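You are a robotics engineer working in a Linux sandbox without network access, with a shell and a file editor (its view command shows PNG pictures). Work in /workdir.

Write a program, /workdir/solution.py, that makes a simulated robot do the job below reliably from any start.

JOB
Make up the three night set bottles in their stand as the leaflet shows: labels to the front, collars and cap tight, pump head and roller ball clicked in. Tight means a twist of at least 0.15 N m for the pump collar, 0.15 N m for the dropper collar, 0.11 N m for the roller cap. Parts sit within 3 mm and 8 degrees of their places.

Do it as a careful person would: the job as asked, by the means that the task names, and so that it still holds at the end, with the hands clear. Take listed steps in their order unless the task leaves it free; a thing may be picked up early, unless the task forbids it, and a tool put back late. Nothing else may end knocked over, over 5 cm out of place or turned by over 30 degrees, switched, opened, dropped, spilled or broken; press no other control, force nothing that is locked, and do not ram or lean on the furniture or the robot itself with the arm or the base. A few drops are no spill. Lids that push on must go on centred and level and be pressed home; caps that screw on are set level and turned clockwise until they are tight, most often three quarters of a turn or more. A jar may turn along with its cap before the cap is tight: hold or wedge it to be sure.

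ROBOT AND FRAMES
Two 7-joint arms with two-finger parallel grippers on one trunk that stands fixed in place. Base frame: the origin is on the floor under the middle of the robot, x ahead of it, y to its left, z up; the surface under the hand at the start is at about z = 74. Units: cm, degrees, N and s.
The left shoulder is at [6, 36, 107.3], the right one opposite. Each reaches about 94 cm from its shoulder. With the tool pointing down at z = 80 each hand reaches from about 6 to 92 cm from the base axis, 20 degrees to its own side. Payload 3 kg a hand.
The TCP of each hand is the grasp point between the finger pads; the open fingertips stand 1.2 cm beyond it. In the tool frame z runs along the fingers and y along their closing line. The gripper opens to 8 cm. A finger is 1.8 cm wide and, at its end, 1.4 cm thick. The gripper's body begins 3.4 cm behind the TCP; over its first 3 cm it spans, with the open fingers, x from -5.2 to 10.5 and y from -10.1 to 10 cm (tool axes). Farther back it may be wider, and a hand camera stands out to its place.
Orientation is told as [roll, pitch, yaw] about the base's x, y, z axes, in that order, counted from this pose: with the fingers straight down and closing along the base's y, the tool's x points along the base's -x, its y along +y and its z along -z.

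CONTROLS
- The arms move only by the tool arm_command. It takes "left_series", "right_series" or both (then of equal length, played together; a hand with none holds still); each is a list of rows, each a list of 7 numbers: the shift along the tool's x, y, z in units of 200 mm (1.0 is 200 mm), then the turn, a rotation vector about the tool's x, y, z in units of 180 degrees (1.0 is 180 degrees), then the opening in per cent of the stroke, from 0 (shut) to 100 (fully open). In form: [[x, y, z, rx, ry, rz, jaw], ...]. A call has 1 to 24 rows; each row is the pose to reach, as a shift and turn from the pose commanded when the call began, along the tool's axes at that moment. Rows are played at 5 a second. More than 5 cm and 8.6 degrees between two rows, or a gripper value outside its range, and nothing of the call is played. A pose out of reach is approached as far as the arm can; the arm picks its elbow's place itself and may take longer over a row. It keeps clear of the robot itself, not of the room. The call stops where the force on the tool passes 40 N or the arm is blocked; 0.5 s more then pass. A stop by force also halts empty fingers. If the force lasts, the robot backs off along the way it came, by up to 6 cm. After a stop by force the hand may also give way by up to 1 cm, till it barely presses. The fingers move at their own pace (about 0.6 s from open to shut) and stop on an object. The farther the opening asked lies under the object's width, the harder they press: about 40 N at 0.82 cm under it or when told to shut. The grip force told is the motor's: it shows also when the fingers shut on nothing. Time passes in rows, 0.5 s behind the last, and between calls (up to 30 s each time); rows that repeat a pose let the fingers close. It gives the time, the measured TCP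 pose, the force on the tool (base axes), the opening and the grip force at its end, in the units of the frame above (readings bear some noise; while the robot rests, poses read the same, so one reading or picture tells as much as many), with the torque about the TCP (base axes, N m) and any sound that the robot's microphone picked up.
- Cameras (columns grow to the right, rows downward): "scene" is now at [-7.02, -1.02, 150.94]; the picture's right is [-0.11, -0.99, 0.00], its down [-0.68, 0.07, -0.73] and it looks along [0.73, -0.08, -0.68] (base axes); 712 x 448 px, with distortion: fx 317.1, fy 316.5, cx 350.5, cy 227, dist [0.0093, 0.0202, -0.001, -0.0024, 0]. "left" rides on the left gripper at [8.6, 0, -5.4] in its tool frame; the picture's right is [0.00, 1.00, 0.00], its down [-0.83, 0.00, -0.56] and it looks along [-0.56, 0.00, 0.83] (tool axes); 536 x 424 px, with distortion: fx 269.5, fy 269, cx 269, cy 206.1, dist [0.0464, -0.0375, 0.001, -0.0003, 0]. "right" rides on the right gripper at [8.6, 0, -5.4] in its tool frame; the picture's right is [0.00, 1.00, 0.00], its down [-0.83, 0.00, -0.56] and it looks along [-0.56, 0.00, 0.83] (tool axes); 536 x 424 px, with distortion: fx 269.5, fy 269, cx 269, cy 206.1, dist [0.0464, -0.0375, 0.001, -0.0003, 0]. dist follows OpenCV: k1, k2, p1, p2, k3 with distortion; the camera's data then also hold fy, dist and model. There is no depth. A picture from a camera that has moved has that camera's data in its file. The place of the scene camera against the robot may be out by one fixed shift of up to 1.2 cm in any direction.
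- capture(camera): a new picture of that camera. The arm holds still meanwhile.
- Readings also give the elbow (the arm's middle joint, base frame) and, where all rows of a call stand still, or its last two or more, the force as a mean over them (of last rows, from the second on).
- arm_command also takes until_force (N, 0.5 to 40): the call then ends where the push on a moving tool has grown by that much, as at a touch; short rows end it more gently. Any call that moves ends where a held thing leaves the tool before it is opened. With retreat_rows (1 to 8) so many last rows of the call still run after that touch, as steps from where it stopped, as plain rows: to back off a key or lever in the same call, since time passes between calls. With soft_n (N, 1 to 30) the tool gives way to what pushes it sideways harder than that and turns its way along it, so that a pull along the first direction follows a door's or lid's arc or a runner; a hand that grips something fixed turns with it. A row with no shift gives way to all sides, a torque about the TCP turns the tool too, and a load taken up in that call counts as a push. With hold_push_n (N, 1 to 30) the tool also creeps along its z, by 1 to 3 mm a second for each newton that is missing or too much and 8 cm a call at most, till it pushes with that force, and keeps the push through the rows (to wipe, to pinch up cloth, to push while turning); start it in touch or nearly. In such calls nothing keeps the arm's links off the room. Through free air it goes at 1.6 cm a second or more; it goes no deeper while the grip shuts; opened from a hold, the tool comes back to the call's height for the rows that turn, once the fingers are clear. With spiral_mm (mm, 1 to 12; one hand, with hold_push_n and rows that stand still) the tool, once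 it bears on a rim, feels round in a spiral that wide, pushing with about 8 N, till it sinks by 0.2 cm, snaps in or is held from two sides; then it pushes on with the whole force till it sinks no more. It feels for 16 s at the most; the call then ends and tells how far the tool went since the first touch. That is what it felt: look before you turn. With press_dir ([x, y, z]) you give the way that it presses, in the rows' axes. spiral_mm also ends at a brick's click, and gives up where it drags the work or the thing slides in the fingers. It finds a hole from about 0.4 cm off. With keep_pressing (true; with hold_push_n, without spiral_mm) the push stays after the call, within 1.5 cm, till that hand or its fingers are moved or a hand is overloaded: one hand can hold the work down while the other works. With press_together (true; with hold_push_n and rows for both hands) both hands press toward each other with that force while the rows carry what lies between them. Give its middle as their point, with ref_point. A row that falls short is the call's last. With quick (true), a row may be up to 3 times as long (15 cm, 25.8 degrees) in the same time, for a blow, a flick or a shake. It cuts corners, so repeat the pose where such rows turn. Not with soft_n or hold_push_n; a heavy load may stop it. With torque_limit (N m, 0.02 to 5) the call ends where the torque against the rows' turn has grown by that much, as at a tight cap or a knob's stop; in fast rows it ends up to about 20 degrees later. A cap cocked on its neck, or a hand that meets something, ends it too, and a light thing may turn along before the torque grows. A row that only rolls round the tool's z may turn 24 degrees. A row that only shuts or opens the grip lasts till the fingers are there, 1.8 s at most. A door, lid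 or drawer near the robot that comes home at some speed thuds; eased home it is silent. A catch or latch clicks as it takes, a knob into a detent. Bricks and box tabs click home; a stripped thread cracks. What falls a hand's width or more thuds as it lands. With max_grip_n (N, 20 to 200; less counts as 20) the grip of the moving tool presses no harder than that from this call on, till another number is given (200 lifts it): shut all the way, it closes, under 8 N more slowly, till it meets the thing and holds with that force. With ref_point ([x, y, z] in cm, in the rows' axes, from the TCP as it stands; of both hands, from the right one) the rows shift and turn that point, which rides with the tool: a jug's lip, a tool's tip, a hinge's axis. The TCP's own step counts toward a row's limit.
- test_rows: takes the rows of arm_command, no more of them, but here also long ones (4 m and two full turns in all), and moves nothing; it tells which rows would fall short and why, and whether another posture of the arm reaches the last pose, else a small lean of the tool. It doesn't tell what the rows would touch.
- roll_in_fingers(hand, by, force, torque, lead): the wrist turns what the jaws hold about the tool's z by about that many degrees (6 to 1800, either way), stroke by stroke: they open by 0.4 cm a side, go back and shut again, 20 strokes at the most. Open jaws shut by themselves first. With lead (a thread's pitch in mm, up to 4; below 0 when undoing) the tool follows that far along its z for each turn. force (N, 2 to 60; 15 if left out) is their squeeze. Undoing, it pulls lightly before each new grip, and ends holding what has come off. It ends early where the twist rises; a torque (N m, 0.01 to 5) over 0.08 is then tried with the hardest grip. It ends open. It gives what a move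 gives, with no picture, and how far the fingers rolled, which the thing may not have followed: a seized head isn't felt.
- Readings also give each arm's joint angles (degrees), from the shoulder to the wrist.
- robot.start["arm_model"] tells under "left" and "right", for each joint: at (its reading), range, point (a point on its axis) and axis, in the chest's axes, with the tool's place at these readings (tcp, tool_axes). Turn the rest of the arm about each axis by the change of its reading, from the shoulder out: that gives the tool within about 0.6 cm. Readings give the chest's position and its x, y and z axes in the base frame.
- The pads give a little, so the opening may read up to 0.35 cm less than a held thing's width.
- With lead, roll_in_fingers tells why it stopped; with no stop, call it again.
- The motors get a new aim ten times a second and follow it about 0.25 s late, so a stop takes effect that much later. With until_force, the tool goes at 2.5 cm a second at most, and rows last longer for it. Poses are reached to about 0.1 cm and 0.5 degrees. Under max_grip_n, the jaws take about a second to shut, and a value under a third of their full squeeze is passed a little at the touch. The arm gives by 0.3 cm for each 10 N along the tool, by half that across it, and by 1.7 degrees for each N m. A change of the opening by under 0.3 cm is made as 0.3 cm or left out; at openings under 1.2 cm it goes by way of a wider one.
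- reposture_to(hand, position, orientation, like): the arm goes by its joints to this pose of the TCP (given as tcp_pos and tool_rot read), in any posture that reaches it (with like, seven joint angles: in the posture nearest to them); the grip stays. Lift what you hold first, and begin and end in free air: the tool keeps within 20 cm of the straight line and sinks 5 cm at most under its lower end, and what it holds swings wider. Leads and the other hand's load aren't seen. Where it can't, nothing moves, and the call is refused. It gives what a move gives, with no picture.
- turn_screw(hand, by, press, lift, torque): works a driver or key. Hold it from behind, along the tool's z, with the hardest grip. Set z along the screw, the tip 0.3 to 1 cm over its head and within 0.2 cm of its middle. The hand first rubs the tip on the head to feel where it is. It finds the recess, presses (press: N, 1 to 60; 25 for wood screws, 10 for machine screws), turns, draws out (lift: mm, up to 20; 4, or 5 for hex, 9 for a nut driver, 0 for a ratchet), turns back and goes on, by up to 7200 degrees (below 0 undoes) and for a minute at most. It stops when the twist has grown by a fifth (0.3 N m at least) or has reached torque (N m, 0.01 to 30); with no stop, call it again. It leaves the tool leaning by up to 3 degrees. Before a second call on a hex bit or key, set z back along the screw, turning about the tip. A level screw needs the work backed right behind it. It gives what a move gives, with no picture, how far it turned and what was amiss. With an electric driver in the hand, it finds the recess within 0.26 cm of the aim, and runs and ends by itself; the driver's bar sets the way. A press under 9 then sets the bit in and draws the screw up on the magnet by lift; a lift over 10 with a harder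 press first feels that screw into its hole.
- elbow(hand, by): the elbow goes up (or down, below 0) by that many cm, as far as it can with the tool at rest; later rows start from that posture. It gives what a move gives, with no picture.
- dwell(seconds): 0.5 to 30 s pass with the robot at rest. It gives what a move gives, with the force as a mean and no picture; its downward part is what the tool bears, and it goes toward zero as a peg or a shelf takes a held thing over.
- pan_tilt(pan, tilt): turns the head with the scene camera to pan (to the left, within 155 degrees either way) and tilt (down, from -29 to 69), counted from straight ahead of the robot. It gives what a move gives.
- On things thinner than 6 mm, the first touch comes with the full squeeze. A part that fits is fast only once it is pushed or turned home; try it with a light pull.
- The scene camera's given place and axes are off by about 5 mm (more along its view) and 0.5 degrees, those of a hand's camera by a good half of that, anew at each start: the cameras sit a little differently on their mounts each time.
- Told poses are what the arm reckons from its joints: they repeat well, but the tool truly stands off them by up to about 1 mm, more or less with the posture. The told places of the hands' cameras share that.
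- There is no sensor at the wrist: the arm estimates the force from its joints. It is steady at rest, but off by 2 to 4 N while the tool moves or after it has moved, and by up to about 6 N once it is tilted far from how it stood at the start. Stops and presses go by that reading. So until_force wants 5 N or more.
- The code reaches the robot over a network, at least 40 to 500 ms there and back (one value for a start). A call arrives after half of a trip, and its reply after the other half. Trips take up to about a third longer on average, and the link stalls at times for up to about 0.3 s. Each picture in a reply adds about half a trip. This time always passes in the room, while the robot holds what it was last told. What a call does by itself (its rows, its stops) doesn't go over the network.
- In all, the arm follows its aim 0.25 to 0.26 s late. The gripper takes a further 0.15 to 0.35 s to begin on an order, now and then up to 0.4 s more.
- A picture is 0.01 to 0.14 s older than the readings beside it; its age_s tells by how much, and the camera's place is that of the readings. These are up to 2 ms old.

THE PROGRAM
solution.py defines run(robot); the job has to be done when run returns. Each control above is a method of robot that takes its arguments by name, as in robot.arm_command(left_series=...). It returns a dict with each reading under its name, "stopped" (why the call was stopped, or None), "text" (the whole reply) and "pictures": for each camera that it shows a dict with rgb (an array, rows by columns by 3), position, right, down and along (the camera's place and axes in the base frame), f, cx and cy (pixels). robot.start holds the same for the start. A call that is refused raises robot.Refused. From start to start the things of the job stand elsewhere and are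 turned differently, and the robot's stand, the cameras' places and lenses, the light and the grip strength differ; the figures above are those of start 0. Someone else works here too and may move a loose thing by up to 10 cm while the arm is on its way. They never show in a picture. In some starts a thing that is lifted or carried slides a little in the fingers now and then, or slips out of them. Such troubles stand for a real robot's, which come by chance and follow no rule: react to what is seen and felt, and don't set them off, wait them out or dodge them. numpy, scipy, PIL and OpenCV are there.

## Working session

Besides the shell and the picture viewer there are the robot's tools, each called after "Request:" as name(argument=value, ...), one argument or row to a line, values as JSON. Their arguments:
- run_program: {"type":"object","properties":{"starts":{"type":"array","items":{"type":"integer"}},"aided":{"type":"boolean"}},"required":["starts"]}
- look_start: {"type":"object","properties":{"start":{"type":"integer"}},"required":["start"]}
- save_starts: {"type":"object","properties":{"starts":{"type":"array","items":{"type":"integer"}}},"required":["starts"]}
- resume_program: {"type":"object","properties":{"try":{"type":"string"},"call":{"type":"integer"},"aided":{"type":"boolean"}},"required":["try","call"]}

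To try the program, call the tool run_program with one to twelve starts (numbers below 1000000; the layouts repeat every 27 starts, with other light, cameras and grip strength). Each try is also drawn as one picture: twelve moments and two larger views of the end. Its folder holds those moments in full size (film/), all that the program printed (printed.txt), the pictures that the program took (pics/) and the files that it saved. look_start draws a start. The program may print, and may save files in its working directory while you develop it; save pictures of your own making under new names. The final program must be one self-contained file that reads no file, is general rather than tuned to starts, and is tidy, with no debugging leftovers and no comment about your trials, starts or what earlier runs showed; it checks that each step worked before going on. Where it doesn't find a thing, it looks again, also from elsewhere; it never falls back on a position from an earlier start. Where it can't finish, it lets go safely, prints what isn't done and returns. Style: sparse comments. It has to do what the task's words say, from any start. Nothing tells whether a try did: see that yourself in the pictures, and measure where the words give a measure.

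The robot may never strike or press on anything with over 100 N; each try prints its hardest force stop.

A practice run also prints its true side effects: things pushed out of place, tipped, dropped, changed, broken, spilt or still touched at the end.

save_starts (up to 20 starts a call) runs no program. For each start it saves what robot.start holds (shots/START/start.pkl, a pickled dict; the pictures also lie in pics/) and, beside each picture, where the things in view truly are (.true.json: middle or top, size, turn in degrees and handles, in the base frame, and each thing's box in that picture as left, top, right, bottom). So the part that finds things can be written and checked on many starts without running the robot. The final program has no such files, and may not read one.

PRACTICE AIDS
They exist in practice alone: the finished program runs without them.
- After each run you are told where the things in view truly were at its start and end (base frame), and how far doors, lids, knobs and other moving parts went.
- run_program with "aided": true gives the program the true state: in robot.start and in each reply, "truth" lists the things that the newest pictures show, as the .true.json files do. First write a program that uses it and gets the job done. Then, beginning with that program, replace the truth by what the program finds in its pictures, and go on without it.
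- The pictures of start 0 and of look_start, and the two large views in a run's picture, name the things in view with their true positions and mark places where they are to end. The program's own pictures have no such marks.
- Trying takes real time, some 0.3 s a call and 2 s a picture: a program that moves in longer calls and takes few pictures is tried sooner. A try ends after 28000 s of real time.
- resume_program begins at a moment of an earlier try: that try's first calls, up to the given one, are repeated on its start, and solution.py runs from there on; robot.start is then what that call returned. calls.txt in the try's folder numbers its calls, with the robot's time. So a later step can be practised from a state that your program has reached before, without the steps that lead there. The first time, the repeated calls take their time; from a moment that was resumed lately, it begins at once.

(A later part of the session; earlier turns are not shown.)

```bash
cd /workdir/dev; cat core.py shapes.py arm.py
```

```text
import copy
import math
from collections import namedtuple
from functools import cached_property

import numpy as np
import cv2
from scipy.spatial.transform import Rotation

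UP = np.array([0.0, 0.0, 1.0])
TOOL_DOWN = np.diag([-1.0, 1.0, -1.0])
TABLE = 74.0

# Colours as log(R/G), log(B/G): the table's wood as a camera sees it, the others against that wood, with their spreads.
WOOD = np.array([0.12, -0.32, 4.85], np.float32)
PAINTS = {"wood": (0.0, 0.0, 0.05, 0.08), "teal": (-0.38, 0.34, 0.08, 0.06), "grey": (-0.1, 0.235, 0.055, 0.065),
          "pink": (0.29, 0.34, 0.08, 0.07), "brown": (0.39, -0.3, 0.09, 0.2), "green": (-0.62, -0.04, 0.2, 0.09),
          "gold": (0.12, -0.64, 0.06, 0.16), "crimson": (0.55, 0.45, 0.08, 0.07)}


def turn(rotvec):
    return cv2.Rodrigues(np.radians(np.asarray(rotvec, float)))[0]


def about_z(angle):
    return turn(UP * angle)


def unit(v):
    return v / np.maximum(np.linalg.norm(v, axis=-1, keepdims=True), 1e-9)


def apart(a, b):
    return math.hypot(a[0] - b[0], a[1] - b[1])


def wrap(angle):
    return (angle + 180) % 360 - 180


class Shape:
    """Edges and opaque solids of a thing, in its own frame.

    An edge sample with a radius stands for the silhouette of a rod of that radius."""

    def __init__(self):
        self.points, self.tangents, self.radii = np.zeros((0, 3)), np.zeros((0, 3)), np.zeros(0)
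        self.boxes, self.rods, self.spots = [], [], []

    def spot(self, paint, points, weight=1.0):
        """Points that show this paint from above; with a weight under 0, points that don't."""
        self.spots.append((paint, np.array(points, float), weight))

    @cached_property
    def surface(self):
        u = unit(np.cross(self.tangents, np.eye(3)[np.abs(self.tangents).argmin(1)])) * self.radii[:, None]
        v = np.cross(self.tangents, u)
        points = np.vstack([self.points + u * math.cos(a) + v * math.sin(a) for a in np.arange(4) * np.pi / 4])
        return points[np.unique(np.round(points / 0.2), axis=0, return_index=True)[1]]

    @cached_property
    def bounds(self):
        return np.array([self.surface.min(0), self.surface.max(0)])

    def edge(self, points, tangents, radius):
        for r in (radius, -radius) if radius else (0,):
            self.points = np.vstack([self.points, points])
            self.tangents = np.vstack([self.tangents, np.broadcast_to(tangents, points.shape)])
            self.radii = np.r_[self.radii, np.full(len(points), r)]

    def line(self, a, b, radius=0, step=0.2):
        a, b = np.array(a, float), np.array(b, float)
        n = max(2, int(np.linalg.norm(b - a) / step + 0.37))
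        self.edge(a + (b - a) * ((np.arange(n) + 0.5) / n)[:, None], unit(b - a), radius)

    def loop(self, corners, radius=0, step=0.2):
        for a, b in zip(corners, corners[1:] + corners[:1]):
            self.line(a, b, radius, step)

    def ring(self, r, z, radius=0, at=(0, 0), n=32):
        self.edge(circle(r, z, n) + (*at, 0), np.cross(UP, circle(1, 0, n)), radius)

    def rod(self, r, z0, z1, at=(0, 0), rims=(True, True), step=0.15):
        self.line((*at, z0 + 0.05), (*at, z1 - 0.05), r, step)
        for z, drawn in zip((z0, z1), rims):
            if drawn:
                self.ring(r, z, at=at)
        self.rods.append((*at, r, z0, z1))

    def block(self, low, high, r, step=0.25):
        """A box whose edges are rounded by r."""
        low, high = np.array(low, float), np.array(high, float)
        ends = np.array([low + r, high - r])
        for axis in range(3):
            for i, j in ((0, 0), (0, 1), (1, 0), (1, 1)):
                a, b = ends.copy()
                u, v = (axis + 1) % 3, (axis + 2) % 3
                a[u] = b[u] = ends[i, u]
                a[v] = b[v] = ends[j, v]
                self.line(a, b, r, step)
            lo, hi = ends.copy()
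            lo[axis], hi[axis] = low[axis], high[axis]
            self.boxes.append((lo, hi))


def circle(r, z, n=8):
    a = np.arange(n) * 2 * np.pi / n
    return np.c_[r * np.cos(a), r * np.sin(a), np.full(n, z)]


def rectangle(x0, x1, y0, y1, z):
    return [(x0, y0, z), (x1, y0, z), (x1, y1, z), (x0, y1, z)]


def front_rectangle(half, y, z0, z1):
    return [(-half, y, z0), (half, y, z0), (half, y, z1), (-half, y, z1)]


class Body:
    def __init__(self, shape, pos, axes):
        self.shape, self.pos, self.axes = shape, np.array(pos, float), np.array(axes, float)

    def world(self, local):
        return self.pos + np.asarray(local, float) @ self.axes.T

    def moved(self, shift=0.0, spin=0.0):
        return Body(self.shape, self.pos + shift, self.axes @ about_z(spin))

    @property
    def yaw(self):
        return math.degrees(math.atan2(self.axes[1, 0], self.axes[0, 0]))

    @property
    def tilt(self):
        return math.degrees(math.acos(min(self.axes[2, 2], 1)))

    def outline(self, eye):
        s = self.shape
        points, tangents = self.world(s.points), s.tangents @ self.axes.T
        to_eye = eye - points
        to_eye -= tangents * (to_eye * tangents).sum(1, keepdims=True)
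        sine = np.clip(np.abs(s.radii) / np.maximum(np.linalg.norm(to_eye, axis=1), 1e-6), 0, 1)
        to_eye = unit(to_eye)
        side = np.cross(tangents, to_eye) * (s.radii * np.sqrt(1 - sine ** 2))[:, None]
        return points + side + to_eye * (np.abs(s.radii) * sine)[:, None], tangents

    def hides(self, points, eye, margin):
        """Which points this body, grown by margin, covers as seen from eye."""
        start = (points - self.pos) @ self.axes
        way = (eye - points) @ self.axes
        way[np.abs(way) < 1e-9] = 1e-9
        hidden = np.zeros(len(points), bool)
        for low, high in self.shape.boxes:
            a, b = (low - margin - start) / way, (high + margin - start) / way
            hidden |= np.maximum(np.minimum(a, b).max(1), 0) < np.minimum(np.maximum(a, b).min(1), 1)
        flat = (way[:, :2] ** 2).sum(1)
        for x, y, r, z0, z1 in self.shape.rods:
            offset = start[:, :2] - (x, y)
            mid = -(offset * way[:, :2]).sum(1) / flat
            half = np.sqrt(np.maximum(mid ** 2 - ((offset ** 2).sum(1) - (r + margin) ** 2) / flat, 0))
            a, b = (z0 - margin - start[:, 2]) / way[:, 2], (z1 + margin - start[:, 2]) / way[:, 2]
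            enter = np.maximum(np.maximum(mid - half, np.minimum(a, b)), 0)
            hidden |= enter < np.minimum(np.minimum(mid + half, np.maximum(a, b)), 1)
        return hidden


class View:
    """A picture with its camera; mount is the camera's shift (cm) and turn (degrees) in its own axes."""

    def __init__(self, picture, mount, blockers=()):
        self.rgb = np.ascontiguousarray(picture["rgb"])
        self.told_eye = np.array(picture["position"], float)
        u, _, vt = np.linalg.svd(np.array([picture[k] for k in ("right", "down", "along")], float))
        self.told_axes = u @ vt
        self.focal = np.array([picture["f"], picture.get("fy", picture["f"])], float)
        self.centre = np.array([picture["cx"], picture["cy"]], float)
        self.dist = np.array(picture.get("dist", np.zeros(5)), float)
        self.size = np.array(self.rgb.shape[1::-1])
        self.blockers = list(blockers)
        self.tone = cv2.GaussianBlur(np.sqrt(self.rgb.astype(np.float32) + 10), (0, 0), 0.6)
        self.slopes, self.paints = {}, {}
        self.mount(mount)

    def mount(self, mount):
        self.eye = self.told_eye + mount[:3] @ self.told_axes
        self.axes = turn(mount[3:]) @ self.told_axes

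    def bare(self):
        view = copy.copy(self)
        view.blockers = []
        return view

    def project(self, points):
        p = (points - self.eye) @ self.axes.T
        depth = np.maximum(p[..., 2], 1e-3)
        x, y = np.clip(p[..., 0] / depth, -1.6, 1.6), np.clip(p[..., 1] / depth, -1.2, 1.2)
        k1, k2, p1, p2, k3 = self.dist
        r2 = x * x + y * y
        gain = 1 + r2 * (k1 + r2 * (k2 + r2 * k3))
        bent = np.stack([x * gain + 2 * p1 * x * y + p2 * (r2 + 2 * x * x),
                         y * gain + 2 * p2 * x * y + p1 * (r2 + 2 * y * y)], -1)
        bent[(p[..., 2] < 1) | (r2 > 2.2)] = 9
        return bent * self.focal + self.centre

    def rays(self, pixels):
        pixels = (np.asarray(pixels, float).reshape(-1, 1, 2) - self.centre) / self.focal
        flat = cv2.undistortPoints(pixels, np.eye(3), self.dist)[:, 0]
        return np.c_[flat, np.ones(len(flat))] @ self.axes

    def on_level(self, pixels, z):
        rays = self.rays(pixels)
        return self.eye + rays * ((z - self.eye[2]) / np.minimum(rays[:, 2:], -1e-3))

    def inside(self, pixels, border=3):
        return ((pixels > border) & (pixels < self.size - 1 - border)).all(-1)

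    def sample(self, image, pixels):
        grid = pixels.reshape(len(pixels), -1, 2).astype(np.float32)
        values = cv2.remap(image, grid, None, cv2.INTER_LINEAR, borderMode=cv2.BORDER_REPLICATE)
        return values.reshape(pixels.shape[:-1] + image.shape[2:])

    def paint(self, name):
        """For each pixel, how likely it is to show this paint."""
        if not self.paints:
            red, green, blue = np.log(cv2.GaussianBlur(self.rgb.astype(np.float32), (0, 0), 0.7) + 6).transpose(2, 0, 1)
            tint = np.dstack([red - green, blue - green, green])
            table = self.project(grid(((55, 100), 50, 0), 0.7) + TABLE * UP)
            table = tint[tuple(table[self.inside(table)].astype(int).T[::-1])]
            wood = table[(np.abs(table - WOOD) < (0.14, 0.15, 1.2)).all(1)]
            u, v, light = (tint - (np.median(wood, 0) if len(wood) > 60 else WOOD)).transpose(2, 0, 1)
            fits = {key: np.exp(-0.5 * (((u - u0) / su) ** 2 + ((v - v0) / sv) ** 2)) for key, (u0, v0, su, sv) in PAINTS.items()}
            total = sum(fits.values()) + 0.03
            self.paints.update({key: value / total for key, value in fits.items()})
            grey = self.paints["grey"]
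            self.paints.update(white=grey * np.clip((light + 1.3) / 0.7, 0, 1), silver=grey * np.clip((light + 2.0) / 0.5, 0, 1),
                               black=np.clip((-1.3 - light) / 0.4, 0, 1) * np.clip(2 * grey + 0.3, 0, 1))
        return self.paints[name]

    def paint_score(self, body, shifts):
        """How well the body's paint would match the picture at each shift."""
        score = np.zeros(len(shifts))
        for paint, points, weight in body.shape.spots:
            for part in np.array_split(np.arange(len(shifts)), len(shifts) // 20000 + 1):
                pixels = self.project(body.world(points) + shifts[part, None])
                score[part] += weight * (self.sample(self.paint(paint), pixels) * self.inside(pixels, 0)).mean(1)
        return score

    def edges_of(self, body, others=()):
        """Indices, pixels and normals of the body's edge samples that are in plain sight."""
        points, tangents = body.outline(self.eye)
        pixels = self.project(points)
        along = (self.project(points + 0.02 * tangents) - pixels) / 0.02
        scale = self.focal[0] / np.linalg.norm(points - self.eye, axis=1)
        seen = self.inside(pixels) & (np.linalg.norm(along, axis=1) > 0.3 * scale)
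        seen &= ~body.hides(points, self.eye, -0.012)
        for other in others:
            if other is not body:
                seen &= ~other.hides(points, self.eye, -0.012)
        for blocker in self.blockers:
            if blocker.shape is not body.shape:
                seen &= ~blocker.hides(points, self.eye, 0.1)
        index = np.flatnonzero(seen)
        return index, pixels[index], unit(along[index]) @ np.array([[0, 1.0], [-1, 0]])

    def edge_score(self, body, shifts, blur=1.0, others=(), most=160):
        """How well the body's edges would lie on the picture's at each shift, and how many were tried."""
        if blur not in self.slopes:
            smooth = cv2.GaussianBlur(self.tone, (0, 0), blur)
            gx, gy = (cv2.Sobel(smooth, -1, k, 1 - k, scale=(0.6 + blur) / 8) for k in (1, 0))
            self.slopes[blur] = np.dstack([(gx * gx - gy * gy).sum(2), (2 * gx * gy).sum(2)])
        index, _, normals = self.edges_of(body, others)
        count = len(index)
        if count < 5:
            return np.zeros(len(shifts)), 0
        some = np.unique(np.linspace(0, count - 1, most).astype(int))
        (nx, ny), points = normals[some].T, body.outline(self.eye)[0][index[some]]
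        scores = []
        for part in np.array_split(shifts, len(shifts) // 2000 + 1):
            pixels = self.project(points + part[:, None])
            slope = self.sample(self.slopes[blur], pixels)
            across = np.sqrt(np.maximum(slope[..., 0] * (nx * nx - ny * ny) + slope[..., 1] * 2 * nx * ny, 0))
            scores.append((across / (across + 0.6) * self.inside(pixels)).mean(1))
        return np.concatenate(scores), count

    def nearest_edges(self, pixels, normals, reach):
        """Offset along each normal to the likeliest edge within reach, and that edge's strength."""
        steps = np.arange(-reach - 1.5, reach + 1.6, 0.5)
        line = pixels[:, None] + normals[:, None] * steps[:, None]
        sideways = normals[:, None, ::-1] * (1, -1)
        profile = sum(self.sample(self.tone, line + k * sideways) for k in (-1, 0, 1)) / 3
        slope = np.linalg.norm(profile[:, 2:] - profile[:, :-2], axis=2)
        left, mid, right = slope[:, :-2], slope[:, 1:-1], slope[:, 2:]
        steps = steps[2:-2]
        score = np.where((mid >= left) & (mid > right), np.minimum(mid, 1.5) * np.exp(-(steps / reach) ** 2), 0)
        pick = np.arange(len(pixels)), score.argmax(1)
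        left, mid, right = left[pick], mid[pick], right[pick]
        offset = steps[pick[1]] + 0.25 * (right - left) / np.maximum(2 * mid - left - right, 1e-6)
        return offset, np.where(score[pick] > 0, mid, 0)


def adjust(place, spread, pairs, others=(), reaches=(6, 4, 3, 2, 2, 1.5)):
    """Moves the parameters that place() applies till the bodies' edges lie on those in the views.

    Returns the parameters and the share of the edge samples that were matched."""
    spread = np.asarray(spread, float)
    x = np.zeros(len(spread))
    share = 0.0
    for reach in reaches:
        place(x)
        found = []
        for view, body in pairs:
            index, pixels, normals = view.edges_of(body, others)
            if len(index):
                offset, strength = view.nearest_edges(pixels, normals, reach)
                found.append((view, body, index, pixels, normals, offset, strength))
        if not found:
            return x, 0.0
        offset = np.concatenate([f[5] for f in found])
        trust = np.clip((np.concatenate([f[6] for f in found]) - 0.15) / 0.5, 0, 1)
        slopes = np.zeros((len(offset), len(x)))
        for k, step in enumerate(np.eye(len(x)) * 1e-3):
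            place(x + step)
            slopes[:, k] = np.concatenate([((view.project(body.outline(view.eye)[0][index]) - pixels) * normals).sum(1)
                                           for view, body, index, pixels, normals, _, _ in found]) / 1e-3
< truncated lines 325-366 >
... Part("pump stem", -1.25, 1.2, 0.0, 1.4, 3.2, 30),
         "pump head": Part("pump stem", 1.5, 1.1, 0.45, 1.4, 1.8, 40),
         "pipette": Part("serum bottle", 8.0, 6.0, 0.0, 1.6, 1.2, 30),
         "dropper collar": Part("serum bottle", 6.75, 2.95, 0.75, 1.6, 2.6, 30),
         "roller ball": Part("eye gel bottle", 7.2, 0.8, 0.1, 1.32, 1.5, 40),
         "roller cap": Part("eye gel bottle", 6.0, 1.2, 0.7, 2.0, 2.4, 30)}
STAND_WALLS = (-3.05, 3.15)
# The hand in its tool frame: a finger, counted from its pad's face, and the body with its bracket and camera.
FINGER_BOXES = np.array([((-0.9, -0.03, -0.65), (0.9, 1.4, 0.9)), ((-0.9, 0.9, -1.6), (0.9, 2.1, -0.65)),
                         ((-1.0, 1.3, -2.4), (1.0, 2.8, -1.5)), ((-1.1, 1.4, -5), (1.1, 3.3, -2.3))])
PALM_BOXES = np.array([((-1.7, 0, -5), (1.7, 10.1, -3.4)), ((-2.4, 0, -15), (2.4, 10.1, -5)),
                       ((-5.2, 0, -15), (0, 1.6, -4.3)), ((0, 0, -15), (10.5, 2.5, -4.5))])


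def make_stand():
    s = Shape()
    hx, hy = STAND_HALF
    s.loop(rectangle(-hx + 0.02, hx - 0.02, -hy, hy, STAND_TOP), step=0.4)
    s.loop(front_rectangle(4.52, -hy, 0.89, 2.31), step=0.4)
    s.boxes.append((np.array([-hx, -hy, 0]), np.array([hx, hy, STAND_TOP])))
    for at, half, *_ in BOTTLES.values():
        pocket = half + 0.045
        s.loop(rectangle(at - pocket, at + pocket, -pocket, pocket, STAND_TOP))
    along = np.linspace(-9.2, 9.2, 7)
    s.spot("white", [(x, y, STAND_TOP) for x in along for y in (-2.9, 2.9)] + [(x, 0, STAND_TOP) for x in (-9.2, -3, 3, 8.7)])
    s.spot("white", [(x, y, STAND_TOP) for x in along for y in (-6, 6)] + [(x, y, STAND_TOP) for x in (-12, 12) for y in (-2, 0, 2)], -1)
    return s


def make_tray():
    s = Shape()
    hx, hy = TRAY_HALF
    for k in (1, -1):
        s.line((1 - hx, k * (hy - 0.15), 1.2), (hx - 1, k * (hy - 0.15), 1.2), 0.15, 0.6)
        s.line((k * (hx - 0.15), 1 - hy, 1.2), (k * (hx - 0.15), hy - 1, 1.2), 0.15, 0.6)
    for margin, weight in ((-0.9, 1), (0.9, -1)):
        x, y = hx + margin, hy + margin
        s.spot("teal", [(t * x, k * y, 1) for t in np.linspace(-0.85, 0.85, 7) for k in (1, -1)]
               + [(k * x, t * y, 1) for t in np.linspace(-0.75, 0.75, 5) for k in (1, -1)], weight)
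    return s


def make_bottle(half, shoulder, neck, bore, height, label, paint):
    s = Shape()
    s.block((-half + 0.015, -half + 0.015, 0), (half - 0.015, half - 0.015, shoulder), 0.25)
    s.rod(neck, shoulder, height - 0.04, rims=(False, True))
    s.ring(bore, height - 0.04)
    s.loop(front_rectangle(label[0], -half - 0.005, *label[1:]))
    s.spot(paint, np.vstack([circle(half - 0.25, shoulder), circle(neck - 0.15, height - 0.1), circle(half - 0.4, 0.5)]))
    s.spot(paint, circle(half * 1.4 + 1.3, shoulder), -0.5)
    return s


def make_shapes():
    """The things as the leaflet draws them: z up, the front along -y. Inserts count from their seating face."""
    shapes = {"stand": make_stand(), "tray": make_tray()}
    for (name, sizes), paint in zip(BOTTLES.items(), ("pink", "brown", "green")):
        shapes[name] = make_bottle(*sizes[1:], paint)
    for (name, (radius, height, hole)), paint in zip(CAPS.items(), ("gold", "white", "silver")):
        s = shapes[name] = Shape()
        s.rod(radius, 0, height)
        s.spot(paint, circle((radius + hole) / 2, height, 12) if hole else np.vstack([circle(0.3, height, 6), circle(0.95, height)]))
        s.spot(paint, circle(radius + 1.0, height, 12), -0.7)
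        if hole:
            s.ring(hole, height)
    s = shapes["pump stem"] = Shape()
    s.rod(1.14, 0, 0.2)
    s.rod(0.6, 0.2, 1.4, rims=(False, True))
    s.rod(0.28, 1.4, 2.6, rims=(False, True))
    s.rod(0.55, -3.0, 0, rims=(False, False))
    s.rod(0.17, -7.8, -3.5, rims=(False, False))
    s.spot("white", np.vstack([circle(0.85, 0.2), np.outer((0.6, 1.0, 1.4, 1.9, 2.3), UP)]))
    s.spot("white", circle(2.4, 0.8), -0.7)
    s = shapes["pipette"] = Shape()
    s.rod(0.83, 0, 0.12, rims=(True, False))
    s.rod(0.59, 0.12, 2.6, rims=(False, False))
    s.ring(0.001, 2.6, 0.59, n=8)
    s.rod(0.3, -5.2, 0, rims=(False, False))
    s.spot("black", np.vstack([circle(0.3, z, 4) for z in (0.4, 1.2, 2.0, 2.7)]))
    s.spot("black", circle(2.2, 1.6), -0.7)
    s = shapes["roller ball"] = Shape()
    s.rod(0.755, 0, 0.88)
    s.ring(0.45, 0.88)
    s.rod(0.52, -0.8, 0, rims=(True, False))
    s.spot("silver", np.vstack([circle(0.55, 0.8), [(0, 0, 1.1)]]))
    s.spot("silver", circle(1.2, 0.8, 12), -1)
    s = shapes["pump head"] = Shape()
    s.rod(0.9, 0, 1.72)
    s.block((-0.35, -2.39, 1.15), (0.35, -0.8, 1.7), 0.08, 0.15)
    s.spot("crimson", circle(0.6, 1.6), 0.7)
    s.spot("crimson", [(0, y, 1.5) for y in (-1.3, -1.7, -2.1)], 0.3)
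    for name, (height, radius) in HOLDERS.items():
        s = shapes[name + " holder"] = Shape()
        s.rod(radius, -height, -0.02)
    s = shapes["pad"] = Shape()
    for x, z, end in ((0.87, 0.85, 1.3), (0.87, -0.65, 0.83), (-0.87, -0.65, 0.83)):
        s.line((x, 0.25, z), (x, end, z), step=0.1)
    s.line((0.87, 0.93, -0.55), (0.87, 0.93, 0.75), step=0.1)
    s.line((0.87, 1.415, -0.45), (0.87, 1.415, 0.75), step=0.1)
    s = shapes["finger"] = Shape()
    s.boxes = list(FINGER_BOXES)
    return shapes


SHAPES = make_shapes()


def fit(body, views, shift, tilt=0.0, spin=0.0, others=(), frame=np.eye(3), pivot=(0, 0, 0), reaches=(3, 2, 2, 1.5)):
    """Refines a body's pose; shift (cm) and tilt, spin (degrees) are the doubts along and about the frame's axes."""
    point, axes = body.world(pivot), body.axes.copy()

    def place(x):
        body.axes = turn(frame @ x[3:]) @ axes
        body.pos = point + frame @ x[:3] - body.axes @ pivot

    spread = np.maximum(np.r_[np.broadcast_to(shift, 3), np.broadcast_to(tilt, 2), spin], 1e-4)
    return adjust(place, spread, [(view, body) for view in views], others, reaches)[1]


class Trouble(Exception):
    pass


class Slipped(Trouble):
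    pass


def tool_axes(yaw=0.0, pitch=0.0):
    return about_z(yaw) @ turn([0, pitch, 0]) @ TOOL_DOWN


def rotvec(matrix):
    return Rotation.from_matrix(matrix).as_rotvec(degrees=True)


class Hold:
    """How a gripped thing sits in the tool's frame."""

    def __init__(self, name, body, pos, axes):
        self.name, self.offset, self.axes = name, (body.pos - pos) @ axes, axes.T @ body.axes
        self.offset[1] *= name == "stand"

    def body(self, pos, axes):
        return Body(SHAPES[self.name], pos + axes @ self.offset, axes @ self.axes)

    def tool_pose(self, body):
        axes = body.axes @ self.axes.T
        return body.pos - axes @ self.offset, axes


class Arm:
    def __init__(self, robot, readings, side):
        self.robot, self.readings, self.side = robot, readings, side
        self.sign = 1 if side == "left" else -1
        self.opening, self.hold, self.sounds = 8.0, None, ""
        self.mount, self.level = np.zeros(6), TABLE
        self.eye_in_tool = (readings["pictures"][side]["position"] - self.pos) @ self.axes
        model = readings["arm_model"][side]
        shoulder, elbow, wrist = np.array(model["point"])[[1, 3, 5]]
        self.shoulder = shoulder + readings["chest position"]
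        self.span = np.linalg.norm(elbow - shoulder) + np.linalg.norm(wrist - elbow)
        hand, along = model["tcp"] - wrist, np.array(model["axis"][6])
        self.hand_length, self.hand_offset = abs(hand @ along), np.linalg.norm(np.cross(hand, along))

    pos = property(lambda self: np.array(self.readings[self.side + "_tcp_pos"], float))
    force = property(lambda self: np.array(self.readings[self.side + "_ft_force"], float))
    twist = property(lambda self: self.readings[self.side + "_ft_torque"][2])
    gap = property(lambda self: self.readings[self.side + "_finger_gap"])
    yaw = property(lambda self: self.wrist_yaw(self.pos, self.axes))
    load = property(lambda self: self.hold.body(self.pos, self.axes))

    @property
    def axes(self):
        return Rotation.from_euler("xyz", self.readings[self.side + "_tool_rot"], degrees=True).as_matrix() @ TOOL_DOWN

    def middle_yaw(self, pos):
        return math.degrees(math.atan2(pos[1] - self.shoulder[1], pos[0] - self.shoulder[0])) - 45 * self.sign

    def wrist_yaw(self, pos, axes):
        """The tool's yaw, counted the way round that the wrist can get there."""
        middle = self.middle_yaw(pos)
        return middle + wrap(math.degrees(math.atan2(-axes[0, 1], axes[1, 1])) - middle)

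    def wrist_room(self, pos, axes):
        return 145 - abs(self.wrist_yaw(pos, axes) - self.middle_yaw(pos))

    def reach(self, pos, axes=TOOL_DOWN):
        """How much farther the arm could stretch at this pose."""
        way = (pos - self.shoulder) @ axes - self.hand_length * UP
        return self.span - math.hypot(way[2], math.hypot(*way[:2]) - self.hand_offset)

    def drawn_in(self, pos, axes):
        return pos + unit((self.shoulder - pos) * (1, 1, 0)) * max(1.5 - self.reach(pos, axes), 0) * 1.1

    def call(self, control, **arguments):
        try:
            reply = getattr(self.robot, control)(**arguments)
        except self.robot.Refused as refusal:
            raise Trouble(f"a call was refused: {refusal}") from refusal
        self.readings.update(reply)
        self.sounds += str(reply.get("heard") or "")
        if self.hold and self.gap < 0.3:
            name, self.hold = self.hold.name, None
            raise Slipped(f"the {name} slipped out of the fingers")
        return reply

    def play_rows(self, rows, **options):
        jaw = float(np.clip(self.opening / 0.08, 0, 100))
        return self.call("arm_command", **{self.side + "_series": [[*map(float, row), jaw] for row in rows]}, **options)

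    def play(self, steps, **options):
        """Plays (shift, turn) steps given in base axes, counted from the pose last commanded."""
        axes = self.axes
        return self.play_rows([np.r_[shift @ axes / 20, spin @ axes / 180] for shift, spin in steps], **options)

    def stay(self, rows=2, **options):
        return self.play_rows(np.zeros((rows, 6)), **options)

    def roll(self, angle, step):
        """Turns about the tool's own axis; clockwise from above where the angle is positive."""
        n = math.ceil(abs(angle) / step + 0.01)
        return self.play_rows([(0, 0, 0, 0, 0, angle * (i + 1) / n / 180) for i in range(n)])

    def shift(self, shift, step=1.0, **options):
        n = int(np.clip(math.ceil(np.linalg.norm(shift) / step), 1, 24))
        return self.play([(shift * (i + 1) / n, np.zeros(3)) for i in range(n)], **options)

    def move(self, pos, axes=None, step=4.0, **options):
        axes = self.axes if axes is None else axes
        shift, spin = pos - self.pos, rotvec(axes @ self.axes.T)
        swing = self.wrist_yaw(pos, axes) - self.yaw
        n = math.ceil(max(np.linalg.norm(shift) / step, max(np.linalg.norm(spin), abs(swing)) / 7.5) * 1.3 + 0.01)
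        if n > 24:
            self.move(self.pos + shift / 2, about_z(swing / 2) @ self.axes, step, **options)
            return self.move(pos, axes, step, **options)
        t = np.arange(1, n + 1) / n
        t = t - 0.3 * np.sin(2 * np.pi * t) / (2 * np.pi)
        reply = self.play([(shift * k, spin * k) for k in t], **options)
        if reply["stopped"]:
            self.stay(3)
            raise Trouble(f"the {self.side} arm was stopped: {reply['stopped']}")

    def settle(self, pos, axes, point=np.zeros(3), within=0.03):
        """Hops till a point of the tool stands where the pose wants it; the arm ignores smaller steps."""
        goal = pos + axes @ point
        for attempt in range(8):
            miss, spin = goal - self.pos - self.axes @ point, rotvec(axes @ self.axes.T)
            if np.linalg.norm(miss) > 1.5 or np.linalg.norm(spin) > 5:
                raise Trouble(f"the {self.side} arm doesn't get to its place")
            askew = np.linalg.norm(spin) > 0.5 and attempt < 3
            if np.linalg.norm(miss[:2]) < within + 0.004 * attempt and abs(miss[2]) < 0.12 and not askew:
                break
            spin = spin * askew
            shift = miss * (0.7 if np.linalg.norm(miss) < 0.15 else 1) - np.cross(np.radians(spin), self.axes @ point)
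            self.play([(shift + 0.25 * UP, spin + UP * askew), (shift, spin)])

    def touch_down(self, z, force=6):
        """Lowers the tool to a little under z, or till it bears on something."""
        if self.pos[2] - z > 2 and self.shift(UP * (z + 1.2 - self.pos[2]), 0.3, until_force=force)["stopped"]:
            self.shift(0.2 * UP)
        for _ in range(4):
            if self.pos[2] < z - 0.25 or self.shift(UP * max(z - 0.5 - self.pos[2], -2.4), 0.1, until_force=force)["stopped"]:
                break

    def ease(self):
        """Takes back a push that is left on the tool."""
        if self.force[2] > 6:
            self.shift(UP * (self.force[2] - 3) / 18, 0.3)

    def open(self, gap):
        self.opening, self.hold = min(gap, 8.0), None
        self.stay(3)

    def grip(self, force):
        self.opening = 0.0
        self.stay(4, max_grip_n=force)

    def fingers(self, shape):
        return [Body(SHAPES[shape], self.pos + self.axes[:, 1] * k * self.gap / 2, self.axes * (1, k, 1)) for k in (1, -1)]

    def look(self):
        picture = self.call("capture", camera=self.side)["pictures"][self.side]
        blockers = self.fingers("finger") + ([self.load] if self.hold else [])
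        view = View(dict(picture, position=self.pos + self.axes @ self.eye_in_tool), self.mount, blockers)
        view.pads = self.fingers("pad")
        return view

    def pose_to_see(self, point, distance, yaw, pitch=0.0):
        axes = tool_axes(yaw, pitch)
        return self.drawn_in(point - axes @ (np.array([-0.45, 0, 0.893]) * distance + self.eye_in_tool), axes), axes


def box_distance(points, boxes):
    return np.linalg.norm(np.maximum(np.maximum(boxes[:, :1] - points, points - boxes[:, 1:]), 0), axis=2).min(0)


class Obstacles:
    def __init__(self, bodies, floor):
        self.points = np.vstack([body.world(body.shape.surface) for body in bodies] + [np.zeros(3)])
        self.floor = floor

    def room(self, pos, axes, gap, hold=None):
        """The least distance from the hand, and from what it holds, to these things; at most 3 cm."""
        points = self.points[np.linalg.norm(self.points[:, :2] - pos[:2], axis=1) < 16]
        fingers = FINGER_BOXES + (0, gap / 2, 0)
        fingers[0, 1, 2] = 1.2
        boxes, local = np.vstack([fingers, PALM_BOXES]), (points - pos) @ axes
        local[:, 1] = np.abs(local[:, 1])
        distance = box_distance(local, boxes)
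        if hold:
            body = hold.body(pos, axes)
            distance = np.minimum(distance, box_distance((points - body.pos) @ body.axes, body.shape.bounds[None]))
        lowest = pos[2] + (boxes * axes[2]).min(1).sum(1).min()
        return min(np.min(distance, initial=3.0), 10 * (lowest - self.floor))
```

```bash
cd /workdir/dev; sed -n 320,345p core.py; sed -n 1,25p shapes.py; cat calib.py find.py
```

```text
        slopes = np.zeros((len(offset), len(x)))
        for k, step in enumerate(np.eye(len(x)) * 1e-3):
            place(x + step)
            slopes[:, k] = np.concatenate([((view.project(body.outline(view.eye)[0][index]) - pixels) * normals).sum(1)
                                           for view, body, index, pixels, normals, _, _ in found]) / 1e-3
        change = np.zeros(len(x))
        for _ in range(6):
            weight = trust / (1 + ((offset - slopes @ change) / (0.3 * reach)) ** 2) ** 2
            change = np.linalg.solve(slopes.T @ (slopes * weight[:, None]) + np.diag(spread ** -2),
                                     slopes.T @ (weight * offset) - x / spread ** 2)
        x = x + change
        share = float(np.mean((np.abs(offset - slopes @ change) < 0.8) * trust))
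    place(x)
    return x, share


def grid(spans, step):
    """Shifts within the given half spans, or (low, high) pairs, along three axes."""
    spans = [span if np.ndim(span) else (-span, span) for span in spans]
    ticks = [np.arange(math.ceil(low / step - 1e-6), math.floor(high / step + 1e-6) + 1) * step for low, high in spans]
    return np.stack(np.meshgrid(*ticks, indexing="ij"), -1).reshape(-1, 3)


def scores_at(pairs, shifts, blur=1.0, others=()):
    tried = [view.edge_score(body, shifts, blur, others) for view, body in pairs]
    return sum(score * count for score, count in tried) / max(sum(count for _, count in tried), 1)


STAND_TOP, STAND_HALF, POCKET_FLOOR, TRAY_HALF, TRAY_FLOOR = 2.8, (10.0, 3.8), 0.8, (13.5, 8.0), 0.4
# pocket's place along the stand, half width, shoulder, neck radius, bore radius, height, label (half width, foot, top)
BOTTLES = {"lotion bottle": (-6.4, 1.9, 8.6, 1.2, 0.72, 10.0, (1.52, 2.37, 7.21)),
           "serum bottle": (0.0, 1.6, 6.6, 0.89, 0.57, 8.0, (1.22, 2.39, 6.03)),
           "eye gel bottle": (6.0, 1.3, 5.8, 0.79, 0.52, 7.2, (0.92, 2.37, 5.23))}
# outer radius, height, radius of the hole
CAPS = {"pump collar": (1.6, 1.75, 0.62), "dropper collar": (1.3, 1.8, 0.62), "roller cap": (1.2, 3.15, 0)}
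# parts that stand in a holder: its height over the table and its radius
HOLDERS = {"pump stem": (8.4, 0.95), "pipette": (6.6, 0.8), "roller ball": (1.4, 0.95)}
ROUND = (*CAPS, *HOLDERS)
# In the leaflet's order: what each part goes on and how high it sits there, how far over that seat it meets it and
# a light touch leaves it, and the height, width and force of the grip on it.
Part = namedtuple("Part", "base seat entry rest grip width force")
PARTS = {"stand": Part(None, 0.0, 0.3, 0.0, 2.4, 2.9, 40),
         "lotion bottle": Part("stand", POCKET_FLOOR, 2.0, 0.0, 7.2, 3.8, 30),
         "serum bottle": Part("stand", POCKET_FLOOR, 2.0, 0.0, 5.9, 3.2, 30),
         "eye gel bottle": Part("stand", POCKET_FLOOR, 2.0, 0.0, 5.0, 2.6, 30),
         "pump stem": Part("lotion bottle", 10.0, 7.8, 0.9, 1.5, 1.2, 30),
         "pump collar": Part("pump stem", -1.25, 1.2, 0.0, 1.4, 3.2, 30),
         "pump head": Part("pump stem", 1.5, 1.1, 0.45, 1.4, 1.8, 40),
         "pipette": Part("serum bottle", 8.0, 6.0, 0.0, 1.6, 1.2, 30),
         "dropper collar": Part("serum bottle", 6.75, 2.95, 0.75, 1.6, 2.6, 30),
         "roller ball": Part("eye gel bottle", 7.2, 0.8, 0.1, 1.32, 1.5, 40),


def snap(body, views, spans, step, turns=((0, 0, 0),), others=(), frame=np.eye(3), pivot=(0, 0, 0)):
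    """Moves the body to the best of a grid of shifts and turns, given in the frame's axes."""
    point, shifts, best = body.world(pivot), grid(spans, step) @ frame.T, (-1, None, None)
    pixel = np.linalg.norm(point - views[0].eye) / views[0].focal[0]
    blur = float(np.clip(round(step / pixel) / 2, 1, 4))
    for spin in turns:
        axes = turn(frame @ spin) @ body.axes
        trial = Body(body.shape, point - axes @ pivot, axes)
        scores = scores_at([(view, trial) for view in views], shifts, blur, [o for o in others if o is not body])
        if scores.max() > best[0]:
            best = scores.max(), trial.pos + shifts[scores.argmax()], axes
    score, body.pos, body.axes = best
    return score


def spins(span, step):
    return [(0, 0, angle) for angle in np.arange(-span, span + 1e-6, step)]


def calibrate_on_pads(arm, view):
    """Finds where the camera really sits from the open fingers in its picture."""
    bare = view.bare()
    bare.mount(np.zeros(6))
    shifts = grid((0.9, 0.9, 1.1), 0.06)
    scores = scores_at([(bare, pad) for pad in view.pads], -shifts @ bare.axes, 1.0)
    start = np.r_[shifts[scores.argmax()], 0, 0, 0]
    x, share = adjust(lambda x: bare.mount(start + np.r_[x, 0, 0, 0]), [0.3] * 3, [(bare, pad) for pad in view.pads], (), (3, 2, 2, 1.5))
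    arm.mount = start + np.r_[x, 0, 0, 0]
    view.mount(arm.mount)
    return share


def calibrate_on_stand(arm, views, stand, others=()):
    """Refines the camera's mount and the stand's pose together, from views round the stand."""
    bare = [view.bare() for view in views]
    pos, axes, start = stand.pos.copy(), stand.axes.copy(), arm.mount.copy()

    def place(x):
        for view in views + bare:
            view.mount(start + x[:6])
        stand.pos, stand.axes = pos + x[6:9], about_z(x[9]) @ axes

    pairs = [(view, stand) for view in views] + [(view, pad) for view in bare for pad in view.pads]
    x, share = adjust(place, [0.3] * 3 + [0.4] * 3 + [0.5] * 3 + [3], pairs, others, (6, 4, 4, 3, 3, 2, 2, 1.5))
    arm.mount = start + x[:6]
    return share


def likely_places(shape, views, centre, radius, step, yaws, count):
    """The best few upright poses by paint alone, within radius of centre and at its height."""
    shifts = grid((radius, radius, 0), step)
    shifts = shifts[np.linalg.norm(shifts, axis=1) <= radius]
    scores = np.array([np.mean([view.paint_score(Body(shape, centre, about_z(yaw)), shifts) for view in views], 0) for yaw in yaws])
    best, places = scores.max(0), []
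    for _ in range(count):
        k = best.argmax()
        if best[k] < 0.15:
            break
        places.append(Body(shape, centre + shifts[k], about_z(yaws[scores[:, k].argmax()])))
        best[np.linalg.norm(shifts - shifts[k], axis=1) < max(1.2, 8 * step - 2)] = 0
    return places


def likeness(body, views, others=()):
    """How well both the paint and the edges of a body match the views, from 0 to about 0.7."""
    here = np.zeros((1, 3))
    paint = np.mean([view.paint_score(body, here) for view in views])
    return float(max(paint, 0) * scores_at([(view, body) for view in views], here, 1.0, others)[0])


def turn_label_right(name, body, views):
    """Takes as a bottle's front the side whose middle is whiter than its foot; a side not seen counts as unsure."""
    _, half, *_, (width, foot, top) = BOTTLES[name]
    patches = [[(x * width, -half, z) for x in (-0.7, 0, 0.7) for z in np.linspace(low, high, 6)]
               for low, high in ((foot + 0.2, foot + 1.4), (foot - 0.9, foot - 0.35))]
    sides = [Body(body.shape, body.pos, body.axes @ about_z(90 * k)) for k in range(4)]
    evidence = []
    for side in sides:
        points, total, weight = side.world(patches), 0.0, 0.03
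        for view in views:
            pixels = view.project(points)
            if view.inside(pixels).all():
                facing = max(-unit(view.eye - points[0].mean(0)) @ side.axes[:, 1] - 0.1, 0)
                label, below = np.log(view.sample(view.tone, pixels).min(2)).mean(1)
                total, weight = total + facing * (label - below - 0.09), weight + facing
        evidence.append(total / weight)
    body.axes = sides[int(np.argmax(evidence))].axes


def holder_of(name, body):
    return [Body(SHAPES[name + " holder"], body.pos, np.eye(3))] if name in HOLDERS else []


def refine(name, body, views, span=0.6, others=()):
    """Sets an upright body onto the edges nearby; returns the share of its edges that match."""
    others = [*others, *holder_of(name, body)]
    snap(body, views, (span, span, 0), span / 6, spins(0, 1) if name in ROUND else spins(9 * span, 3 * span), others)
    return fit(body, views, (0.3, 0.3, 0.05), 0, 0 if name in ROUND else 3, others)


def locate(name, views, centre, radius, floor, taken=()):
    """The upright thing that matches best within radius of centre, off the places taken, and its likeness."""
    shape, best = SHAPES[name], (None, 0.0)
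    big = name in ("stand", "tray")
    rise = HOLDERS[name][0] - TRAY_FLOOR if name in HOLDERS else 0
    yaws = np.arange(0, 180, 5) if big else np.arange(0, 360, 30) if name == "pump head" else [0]
    middle = np.r_[centre[:2], floor(centre) + rise]
    for body in likely_places(shape, views, middle, radius, 0.6 if big else 0.3, yaws, 1 if big else 5):
        if any(np.linalg.norm(body.pos[:2] - place[:2]) < 1.9 for place in taken):
            continue
        body.pos[2] = floor(body.pos) + rise
        if name in BOTTLES:
            snap(body, views, (0.6, 0.6, 0), 0.2, spins(45, 6))
            turn_label_right(name, body, views)
        if name == "pump head":
            snap(body, views, (0.45, 0.45, 0), 0.15, spins(30, 6))
        for trial in [body] + [Body(shape, body.pos, about_z(body.yaw + 180))] * (name == "stand"):
            refine(name, trial, views, 1.2 if big else 0.6)
            score = likeness(trial, views, holder_of(name, trial))
            if score > best[1]:
                best = trial, score
    return best
```

```bash
cd /workdir/dev; cat bench.py
```

```text
FOUND = 0.27
TRAYS = ("left tray", "right tray")
SEARCH_ORDER = (*BOTTLES, *CAPS, *HOLDERS, "pump head")


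def bottle_of(name):
    return name if name in BOTTLES else bottle_of(PARTS[name].base)


def length_below(name):
    return PARTS[name].entry if name in HOLDERS else 0.0


def grips_on(name):
    """The ways to hold a thing from above: from each side that suits the fingers, upright or leaning."""
    sides = (90, 180, 270, 0) if name in BOTTLES else (90,) if name in ROUND else (90, 270)
    for pitch in (0, -12, 12, -24, 24):
        for side in sides:
            for at in STAND_WALLS if name == "stand" else (0,):
                point = np.array([at, 0, PARTS[name].grip + 0.016 * abs(pitch)])
                yield Hold(name, Body(SHAPES[name], np.zeros(3), np.eye(3)), point, tool_axes(side, pitch))


class Bench:
    """Knows what stands where on the table, and takes the hands round it."""

    def __init__(self, robot):
        readings = dict(robot.start)
        self.arms = [Arm(robot, readings, side) for side in ("left", "right")]
        self.things, self.scores, self.last_seen, self.mounted = {}, {}, {}, []

    @property
    def stand(self):
        return self.things["stand"]

    @property
    def assembly(self):
        return [self.things[name] for name in ("stand", *self.mounted)]

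    def tray_under(self, pos):
        for name in TRAYS:
            if (np.abs((pos - self.things[name].pos) @ self.things[name].axes)[:2] < TRAY_HALF).all():
                return name
        return None

    def place_of(self, name):
        part = PARTS[name]
        at = BOTTLES[name][0] if name in BOTTLES else 0
        return Body(SHAPES[name], self.things[part.base].world((at, 0, part.seat)), self.stand.axes)

    def follow(self, name, body):
        """Notes a new pose of the stand or a tray; what it carries goes along."""
        old = self.things[name]
        riders = self.mounted if name == "stand" else [other for other, thing in self.things.items()
                                                       if other.endswith("holder") and self.tray_under(thing.pos) == name]
        motion = body.axes @ old.axes.T
        for thing in map(self.things.get, riders):
            thing.pos, thing.axes = body.pos + motion @ (thing.pos - old.pos), motion @ thing.axes
        self.things[name] = body

    def obstacles(self, arm, but=None, at=None):
        """All things but the one named, the one held and those that stand in line with the point at."""
        skipped = (but, arm.hold and arm.hold.name)
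        return Obstacles([body for name, body in self.things.items() if name not in skipped
                          and (at is None or name in ("stand", *TRAYS) or apart(body.pos, at) > 1.5)], arm.level + TRAY_FLOOR)

    def travel(self, arm, pos, axes):
        """Up, across as low as is clear of things, and down."""
        obstacles, start, start_axes = self.obstacles(arm), arm.pos, arm.axes
        swing = arm.wrist_yaw(pos, axes) - arm.yaw
        lean = rotvec(about_z(-swing) @ axes @ start_axes.T)
        steps = np.linspace(0, 1, 2 + int(apart(pos, start) + abs(swing) / 5))
        for height in np.arange(min(start[2], pos[2]), 108):
            first, last = (np.r_[p[:2], max(p[2], height)] for p in (start, pos))
            if all(obstacles.room(first + (last - first) * t, about_z(swing * t) @ turn(lean * t) @ start_axes,
                                  max(arm.gap, arm.opening), arm.hold) > (2.0 if arm.hold else 1.2) for t in steps):
                break
        if height > start[2]:
            arm.move(arm.drawn_in(first, start_axes), step=3)
        if height > pos[2]:
            arm.move(arm.drawn_in(last, axes), axes)
        arm.move(pos, axes, 3)

    def park(self, arm):
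        home = np.array([46, 46 * arm.sign, 102])
        if np.linalg.norm(arm.pos - home) > 2:
            self.travel(arm, home, tool_axes())

    def give_way_to(self, arm):
        self.park(self.arms[arm.side == "left"])

    def see(self, arm, point, distance, yaw, pitch=0.0):
        obstacles = self.obstacles(arm)
        for farther in range(0, 20, 2):
            pos, axes = arm.pose_to_see(point, distance + farther, yaw, pitch)
            if obstacles.room(pos, axes, max(arm.gap, arm.opening), arm.hold) > 2:
                break
        self.travel(arm, pos, axes)
        return arm.look()

    def best_turn(self, arm, hold, body, rise):
        """How much room and reach the hand has with the body held so, and the body at the turn where that is most."""
        obstacles = self.obstacles(arm, hold.name, body.pos)

        def ease(turned):
            pos, axes = hold.tool_pose(turned)
            reach = min(arm.reach(pos, axes), arm.reach(pos + rise * UP, axes))
            room = obstacles.room(pos, axes, PARTS[hold.name].width + 1.4)
            return (min(2.5 * room, reach / 2, arm.wrist_room(pos, axes) / 20, 1.0)
                    - max(1.5 - room, 0) / 8 - abs(arm.wrist_yaw(pos, axes)) / 1000)

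        turns = [body.moved(spin=spin) for spin in (range(0, 360, 15) if hold.name in ROUND else [0])]
        return max(((ease(turned), turned) for turned in turns), key=lambda option: option[0])

    def plan_grip(self, arm, name, goal):
        """The grip that suits both the thing's place and its goal: its ease, and the tool's pose."""
        options = []
        for hold in grips_on(name):
            ease, body = self.best_turn(arm, hold, self.things[name], 1 + length_below(name))
            ease = min(ease, self.best_turn(arm, hold, goal, PARTS[name].entry + 3)[0])
            pos, axes = hold.tool_pose(body)
            options.append((ease - 2 * abs(axes[2, 0]), pos, axes))
        return max(options, key=lambda option: option[0])

    def survey(self):
        for arm in self.arms:
            self.park(arm)
        self.find_in_scene()
        for arm, tray in zip(self.arms[::-1], TRAYS[::-1]):
            self.give_way_to(arm)
            centre = self.things[tray].pos
            views = self.views_round(arm, centre)
            calibrate_on_pads(arm, views[0])
            self.calibrate(arm)
            for view in views:
                view.mount(arm.mount)
            self.find_things(arm, centre, views)

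    def find_in_scene(self):
        arm, middle, yaws = self.arms[0], np.array([70, 0, TABLE]), range(0, 180, 10)
        for pan in (None, 0, 20, -20):
            if pan is not None:
                arm.call("pan_tilt", pan=pan, tilt=47)
            view = View(arm.call("capture", camera="scene")["pictures"]["scene"], np.zeros(6))
            trays = likely_places(SHAPES["tray"], [view], middle, 55, 1.5, yaws, 2)
            bodies = sorted(trays, key=lambda tray: -tray.pos[1]) + likely_places(SHAPES["stand"], [view], middle, 45, 1.0, yaws, 1)
            if len(bodies) == 3 and all(view.paint_score(body, np.zeros((1, 3))) > 0.35 for body in bodies):
                self.things.update(zip((*TRAYS, "stand"), bodies))
                return
        raise Trouble("the stand and the trays aren't in sight")

    def find_stand(self, arm):
        for distance, aside in ((26, 0), (36, 0), (36, 12), (36, -12)):
            view = self.see(arm, self.stand.pos + (0, aside, STAND_TOP), distance, 0)
            body, score = locate("stand", [view], self.stand.pos, 18, lambda _: arm.level)
            if score > FOUND:
                self.follow("stand", body)
                return view
        raise Trouble("the stand isn't in sight")

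    def calibrate(self, arm):
        first = arm.mount
        for _ in range(3):
            views, top = [self.find_stand(arm)], self.stand.world((0, 0, STAND_TOP))
            views += [self.see(arm, top, 20, yaw * arm.sign, pitch) for yaw, pitch in ((-75, 0), (40, -15))]
            if calibrate_on_stand(arm, views, self.stand) > 0.55:
                arm.level = self.stand.pos[2]
                return
            arm.mount = first
        raise Trouble(f"the {arm.side} camera can't be calibrated")

    def views_round(self, arm, centre):
        return [self.see(arm, centre + (0, aside * arm.sign, 1), distance, yaw * arm.sign)
                for aside, distance, yaw in ((-5, 34, 0), (0, 28, 50), (0, 28, -50))]

    def find_things(self, arm, centre, views):
        """Finds anew the trays and the loose parts that these views show."""
        for name in TRAYS:
            old = self.things[name]
            if apart(old.pos, centre) < 17:
                body, score = locate("tray", views, old.pos, 13, lambda _: arm.level)
                if score > FOUND:
                    self.follow(name, body.moved(spin=180 * (abs(wrap(body.yaw - old.yaw)) > 90)))
        loose = [name for name in SEARCH_ORDER if name not in self.mounted]
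        for name in loose:
            if name in self.things and apart(self.things[name].pos, centre) < 14:
                self.lose(name)
        for name in loose:
            taken = [body.pos for other, body in self.things.items() if other in SEARCH_ORDER and other != name]
            body, score = locate(name, views, centre, 20, lambda pos: arm.level + TRAY_FLOOR * bool(self.tray_under(pos)), taken)
            if score > (self.scores[name] if name in self.things else FOUND):
                self.things[name], self.scores[name] = body, score
                self.things.update({name + " holder": holder for holder in holder_of(name, body)})

    def lose(self, name):
        self.last_seen[name] = self.things.pop(name).pos
        if name in self.mounted:
            self.mounted.remove(name)

    def search(self, name):
        """Looks for a part where it was last, then all over the working place."""
        spots = [self.things[other].pos + (ahead, 0, 0) for ahead in (0, -12) for other in (*TRAYS, "stand")]
        if name in self.last_seen:
            spots.sort(key=lambda spot: apart(spot, self.last_seen[name]))
            spots.insert(0, np.r_[self.last_seen[name][:2], TABLE])
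        for spot in spots:
            arm = max(self.arms, key=lambda arm: arm.reach(spot))
            self.give_way_to(arm)
            self.find_things(arm, spot, self.views_round(arm, spot))
            if name in self.things:
                return
        raise Trouble(f"the {name} can't be found")

    def still_there(self, name, views):
        """Whether the views show the thing about where it was; its pose is left as it is."""
        body = self.things[name]
        others = self.assembly if name == "stand" else holder_of(name, body)
        return fit(body.moved(), views, 0.1, 0, 1, [other for other in others if other is not body]) > 0.35

    def measure(self, arm, name):
        """Measures a loose thing from close by; one that isn't there is marked as lost."""
        body = self.things[name]
        point = body.world((0, 0, PARTS[name].grip))
        views = [self.see(arm, point, 16, yaw * arm.sign) for yaw in (-45, 15)]
        refine(name, body, views)
        if likeness(body, views, holder_of(name, body)) < FOUND:
            self.lose(name)
            raise Trouble(f"the {name} is no longer where it was")

    def track_stand(self, views, pivot=(0, 0, 0), span=3):
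        stand, riders = self.stand.moved(), self.assembly[1:]
        snap(stand, views, (0.4, 0.4, 0), 0.1, spins(span, 1.5), riders, pivot=pivot)
        if fit(stand, views, (0.3, 0.3, 0.05), 0, 2, riders) < 0.4:
            return False
        self.follow("stand", stand)
        return True

    def inspect(self, arm, name):
        """Measures the stand at a part's place, and the bottle there with what is on it."""
        bottle = bottle_of(name)
        at, *_, height, _ = BOTTLES[bottle]
        for _ in range(3):
            point = self.stand.world((at, 0, height if bottle in self.mounted else STAND_TOP))
            views = [self.see(arm, point, 16, self.stand.yaw + 90 + 4 * at + aside * arm.sign) for aside in (-32, 32)]
            if self.track_stand(views):
                for other in self.mounted:
                    if bottle_of(other) == bottle:
                        fit(self.things[other], views, 0.08, 1, 1, self.assembly, reaches=(4, 3, 2, 2, 1.5))
                return views
            self.find_stand(arm)
        raise Trouble("the stand can't be measured")

    def place_for_stand(self, view):
        """The nearest pose on bare table where the stand faces the robot and both arms reach its pockets."""
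        trays = [self.things[name] for name in TRAYS]
        outline = np.vstack([tray.world(tray.shape.points) for tray in trays])
        yaw = self.stand.yaw if abs(wrap(self.stand.yaw + 90)) < 30 else -90
        footprint, wood = grid((STAND_HALF[0] + 2, STAND_HALF[1] + 2.3, 0), 1), cv2.blur(view.paint("wood"), (7, 7))

        def free(body):
            if box_distance((outline - body.pos) @ body.axes, body.shape.bounds[None]).min() < 1.2:
                return False
            points = body.world(footprint)
            pixels = view.project(points)
            covered = np.any([thing.hides(points, view.eye, 0.8) for thing in (self.stand, *trays, *view.blockers)], 0)
            return np.mean(covered | view.inside(pixels) & (view.sample(wood, pixels[:, None])[:, 0] > 0.3)) > 0.97

        bodies = [Body(self.stand.shape, self.stand.pos + shift, about_z(yaw)) for shift in grid(((-18, 2), 12, 0), 1)]
        bodies.sort(key=lambda body: apart(body.pos, self.stand.pos) / 10 - min(self.reach_round(body), 4))
        return next(filter(free, bodies), None)

    def free_spot(self, arm, name):
        """An upright pose on a tray, in easy reach and away from the other things."""
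        others = [body.pos for other, body in self.things.items() if other not in (name, *TRAYS)]
        spots = np.vstack([self.things[tray].world(grid((10, 4.5, 0), 1.5)) for tray in TRAYS])
        spot = max(spots, key=lambda pos: min(*(apart(pos, other) for other in others), arm.reach(pos + 6 * UP) + 2, 9)
                   - apart(pos, self.things[name].pos) / 20)
        return Body(SHAPES[name], np.r_[spot[:2], arm.level + TRAY_FLOOR], self.stand.axes)

    def reach_round(self, stand):
        left, right = self.arms
        return min(arm.reach(stand.world((BOTTLES[name][0], 0, 10))) for arm, name in
                   ((left, "lotion bottle"), (left, "eye gel bottle"), (right, "serum bottle")))
```

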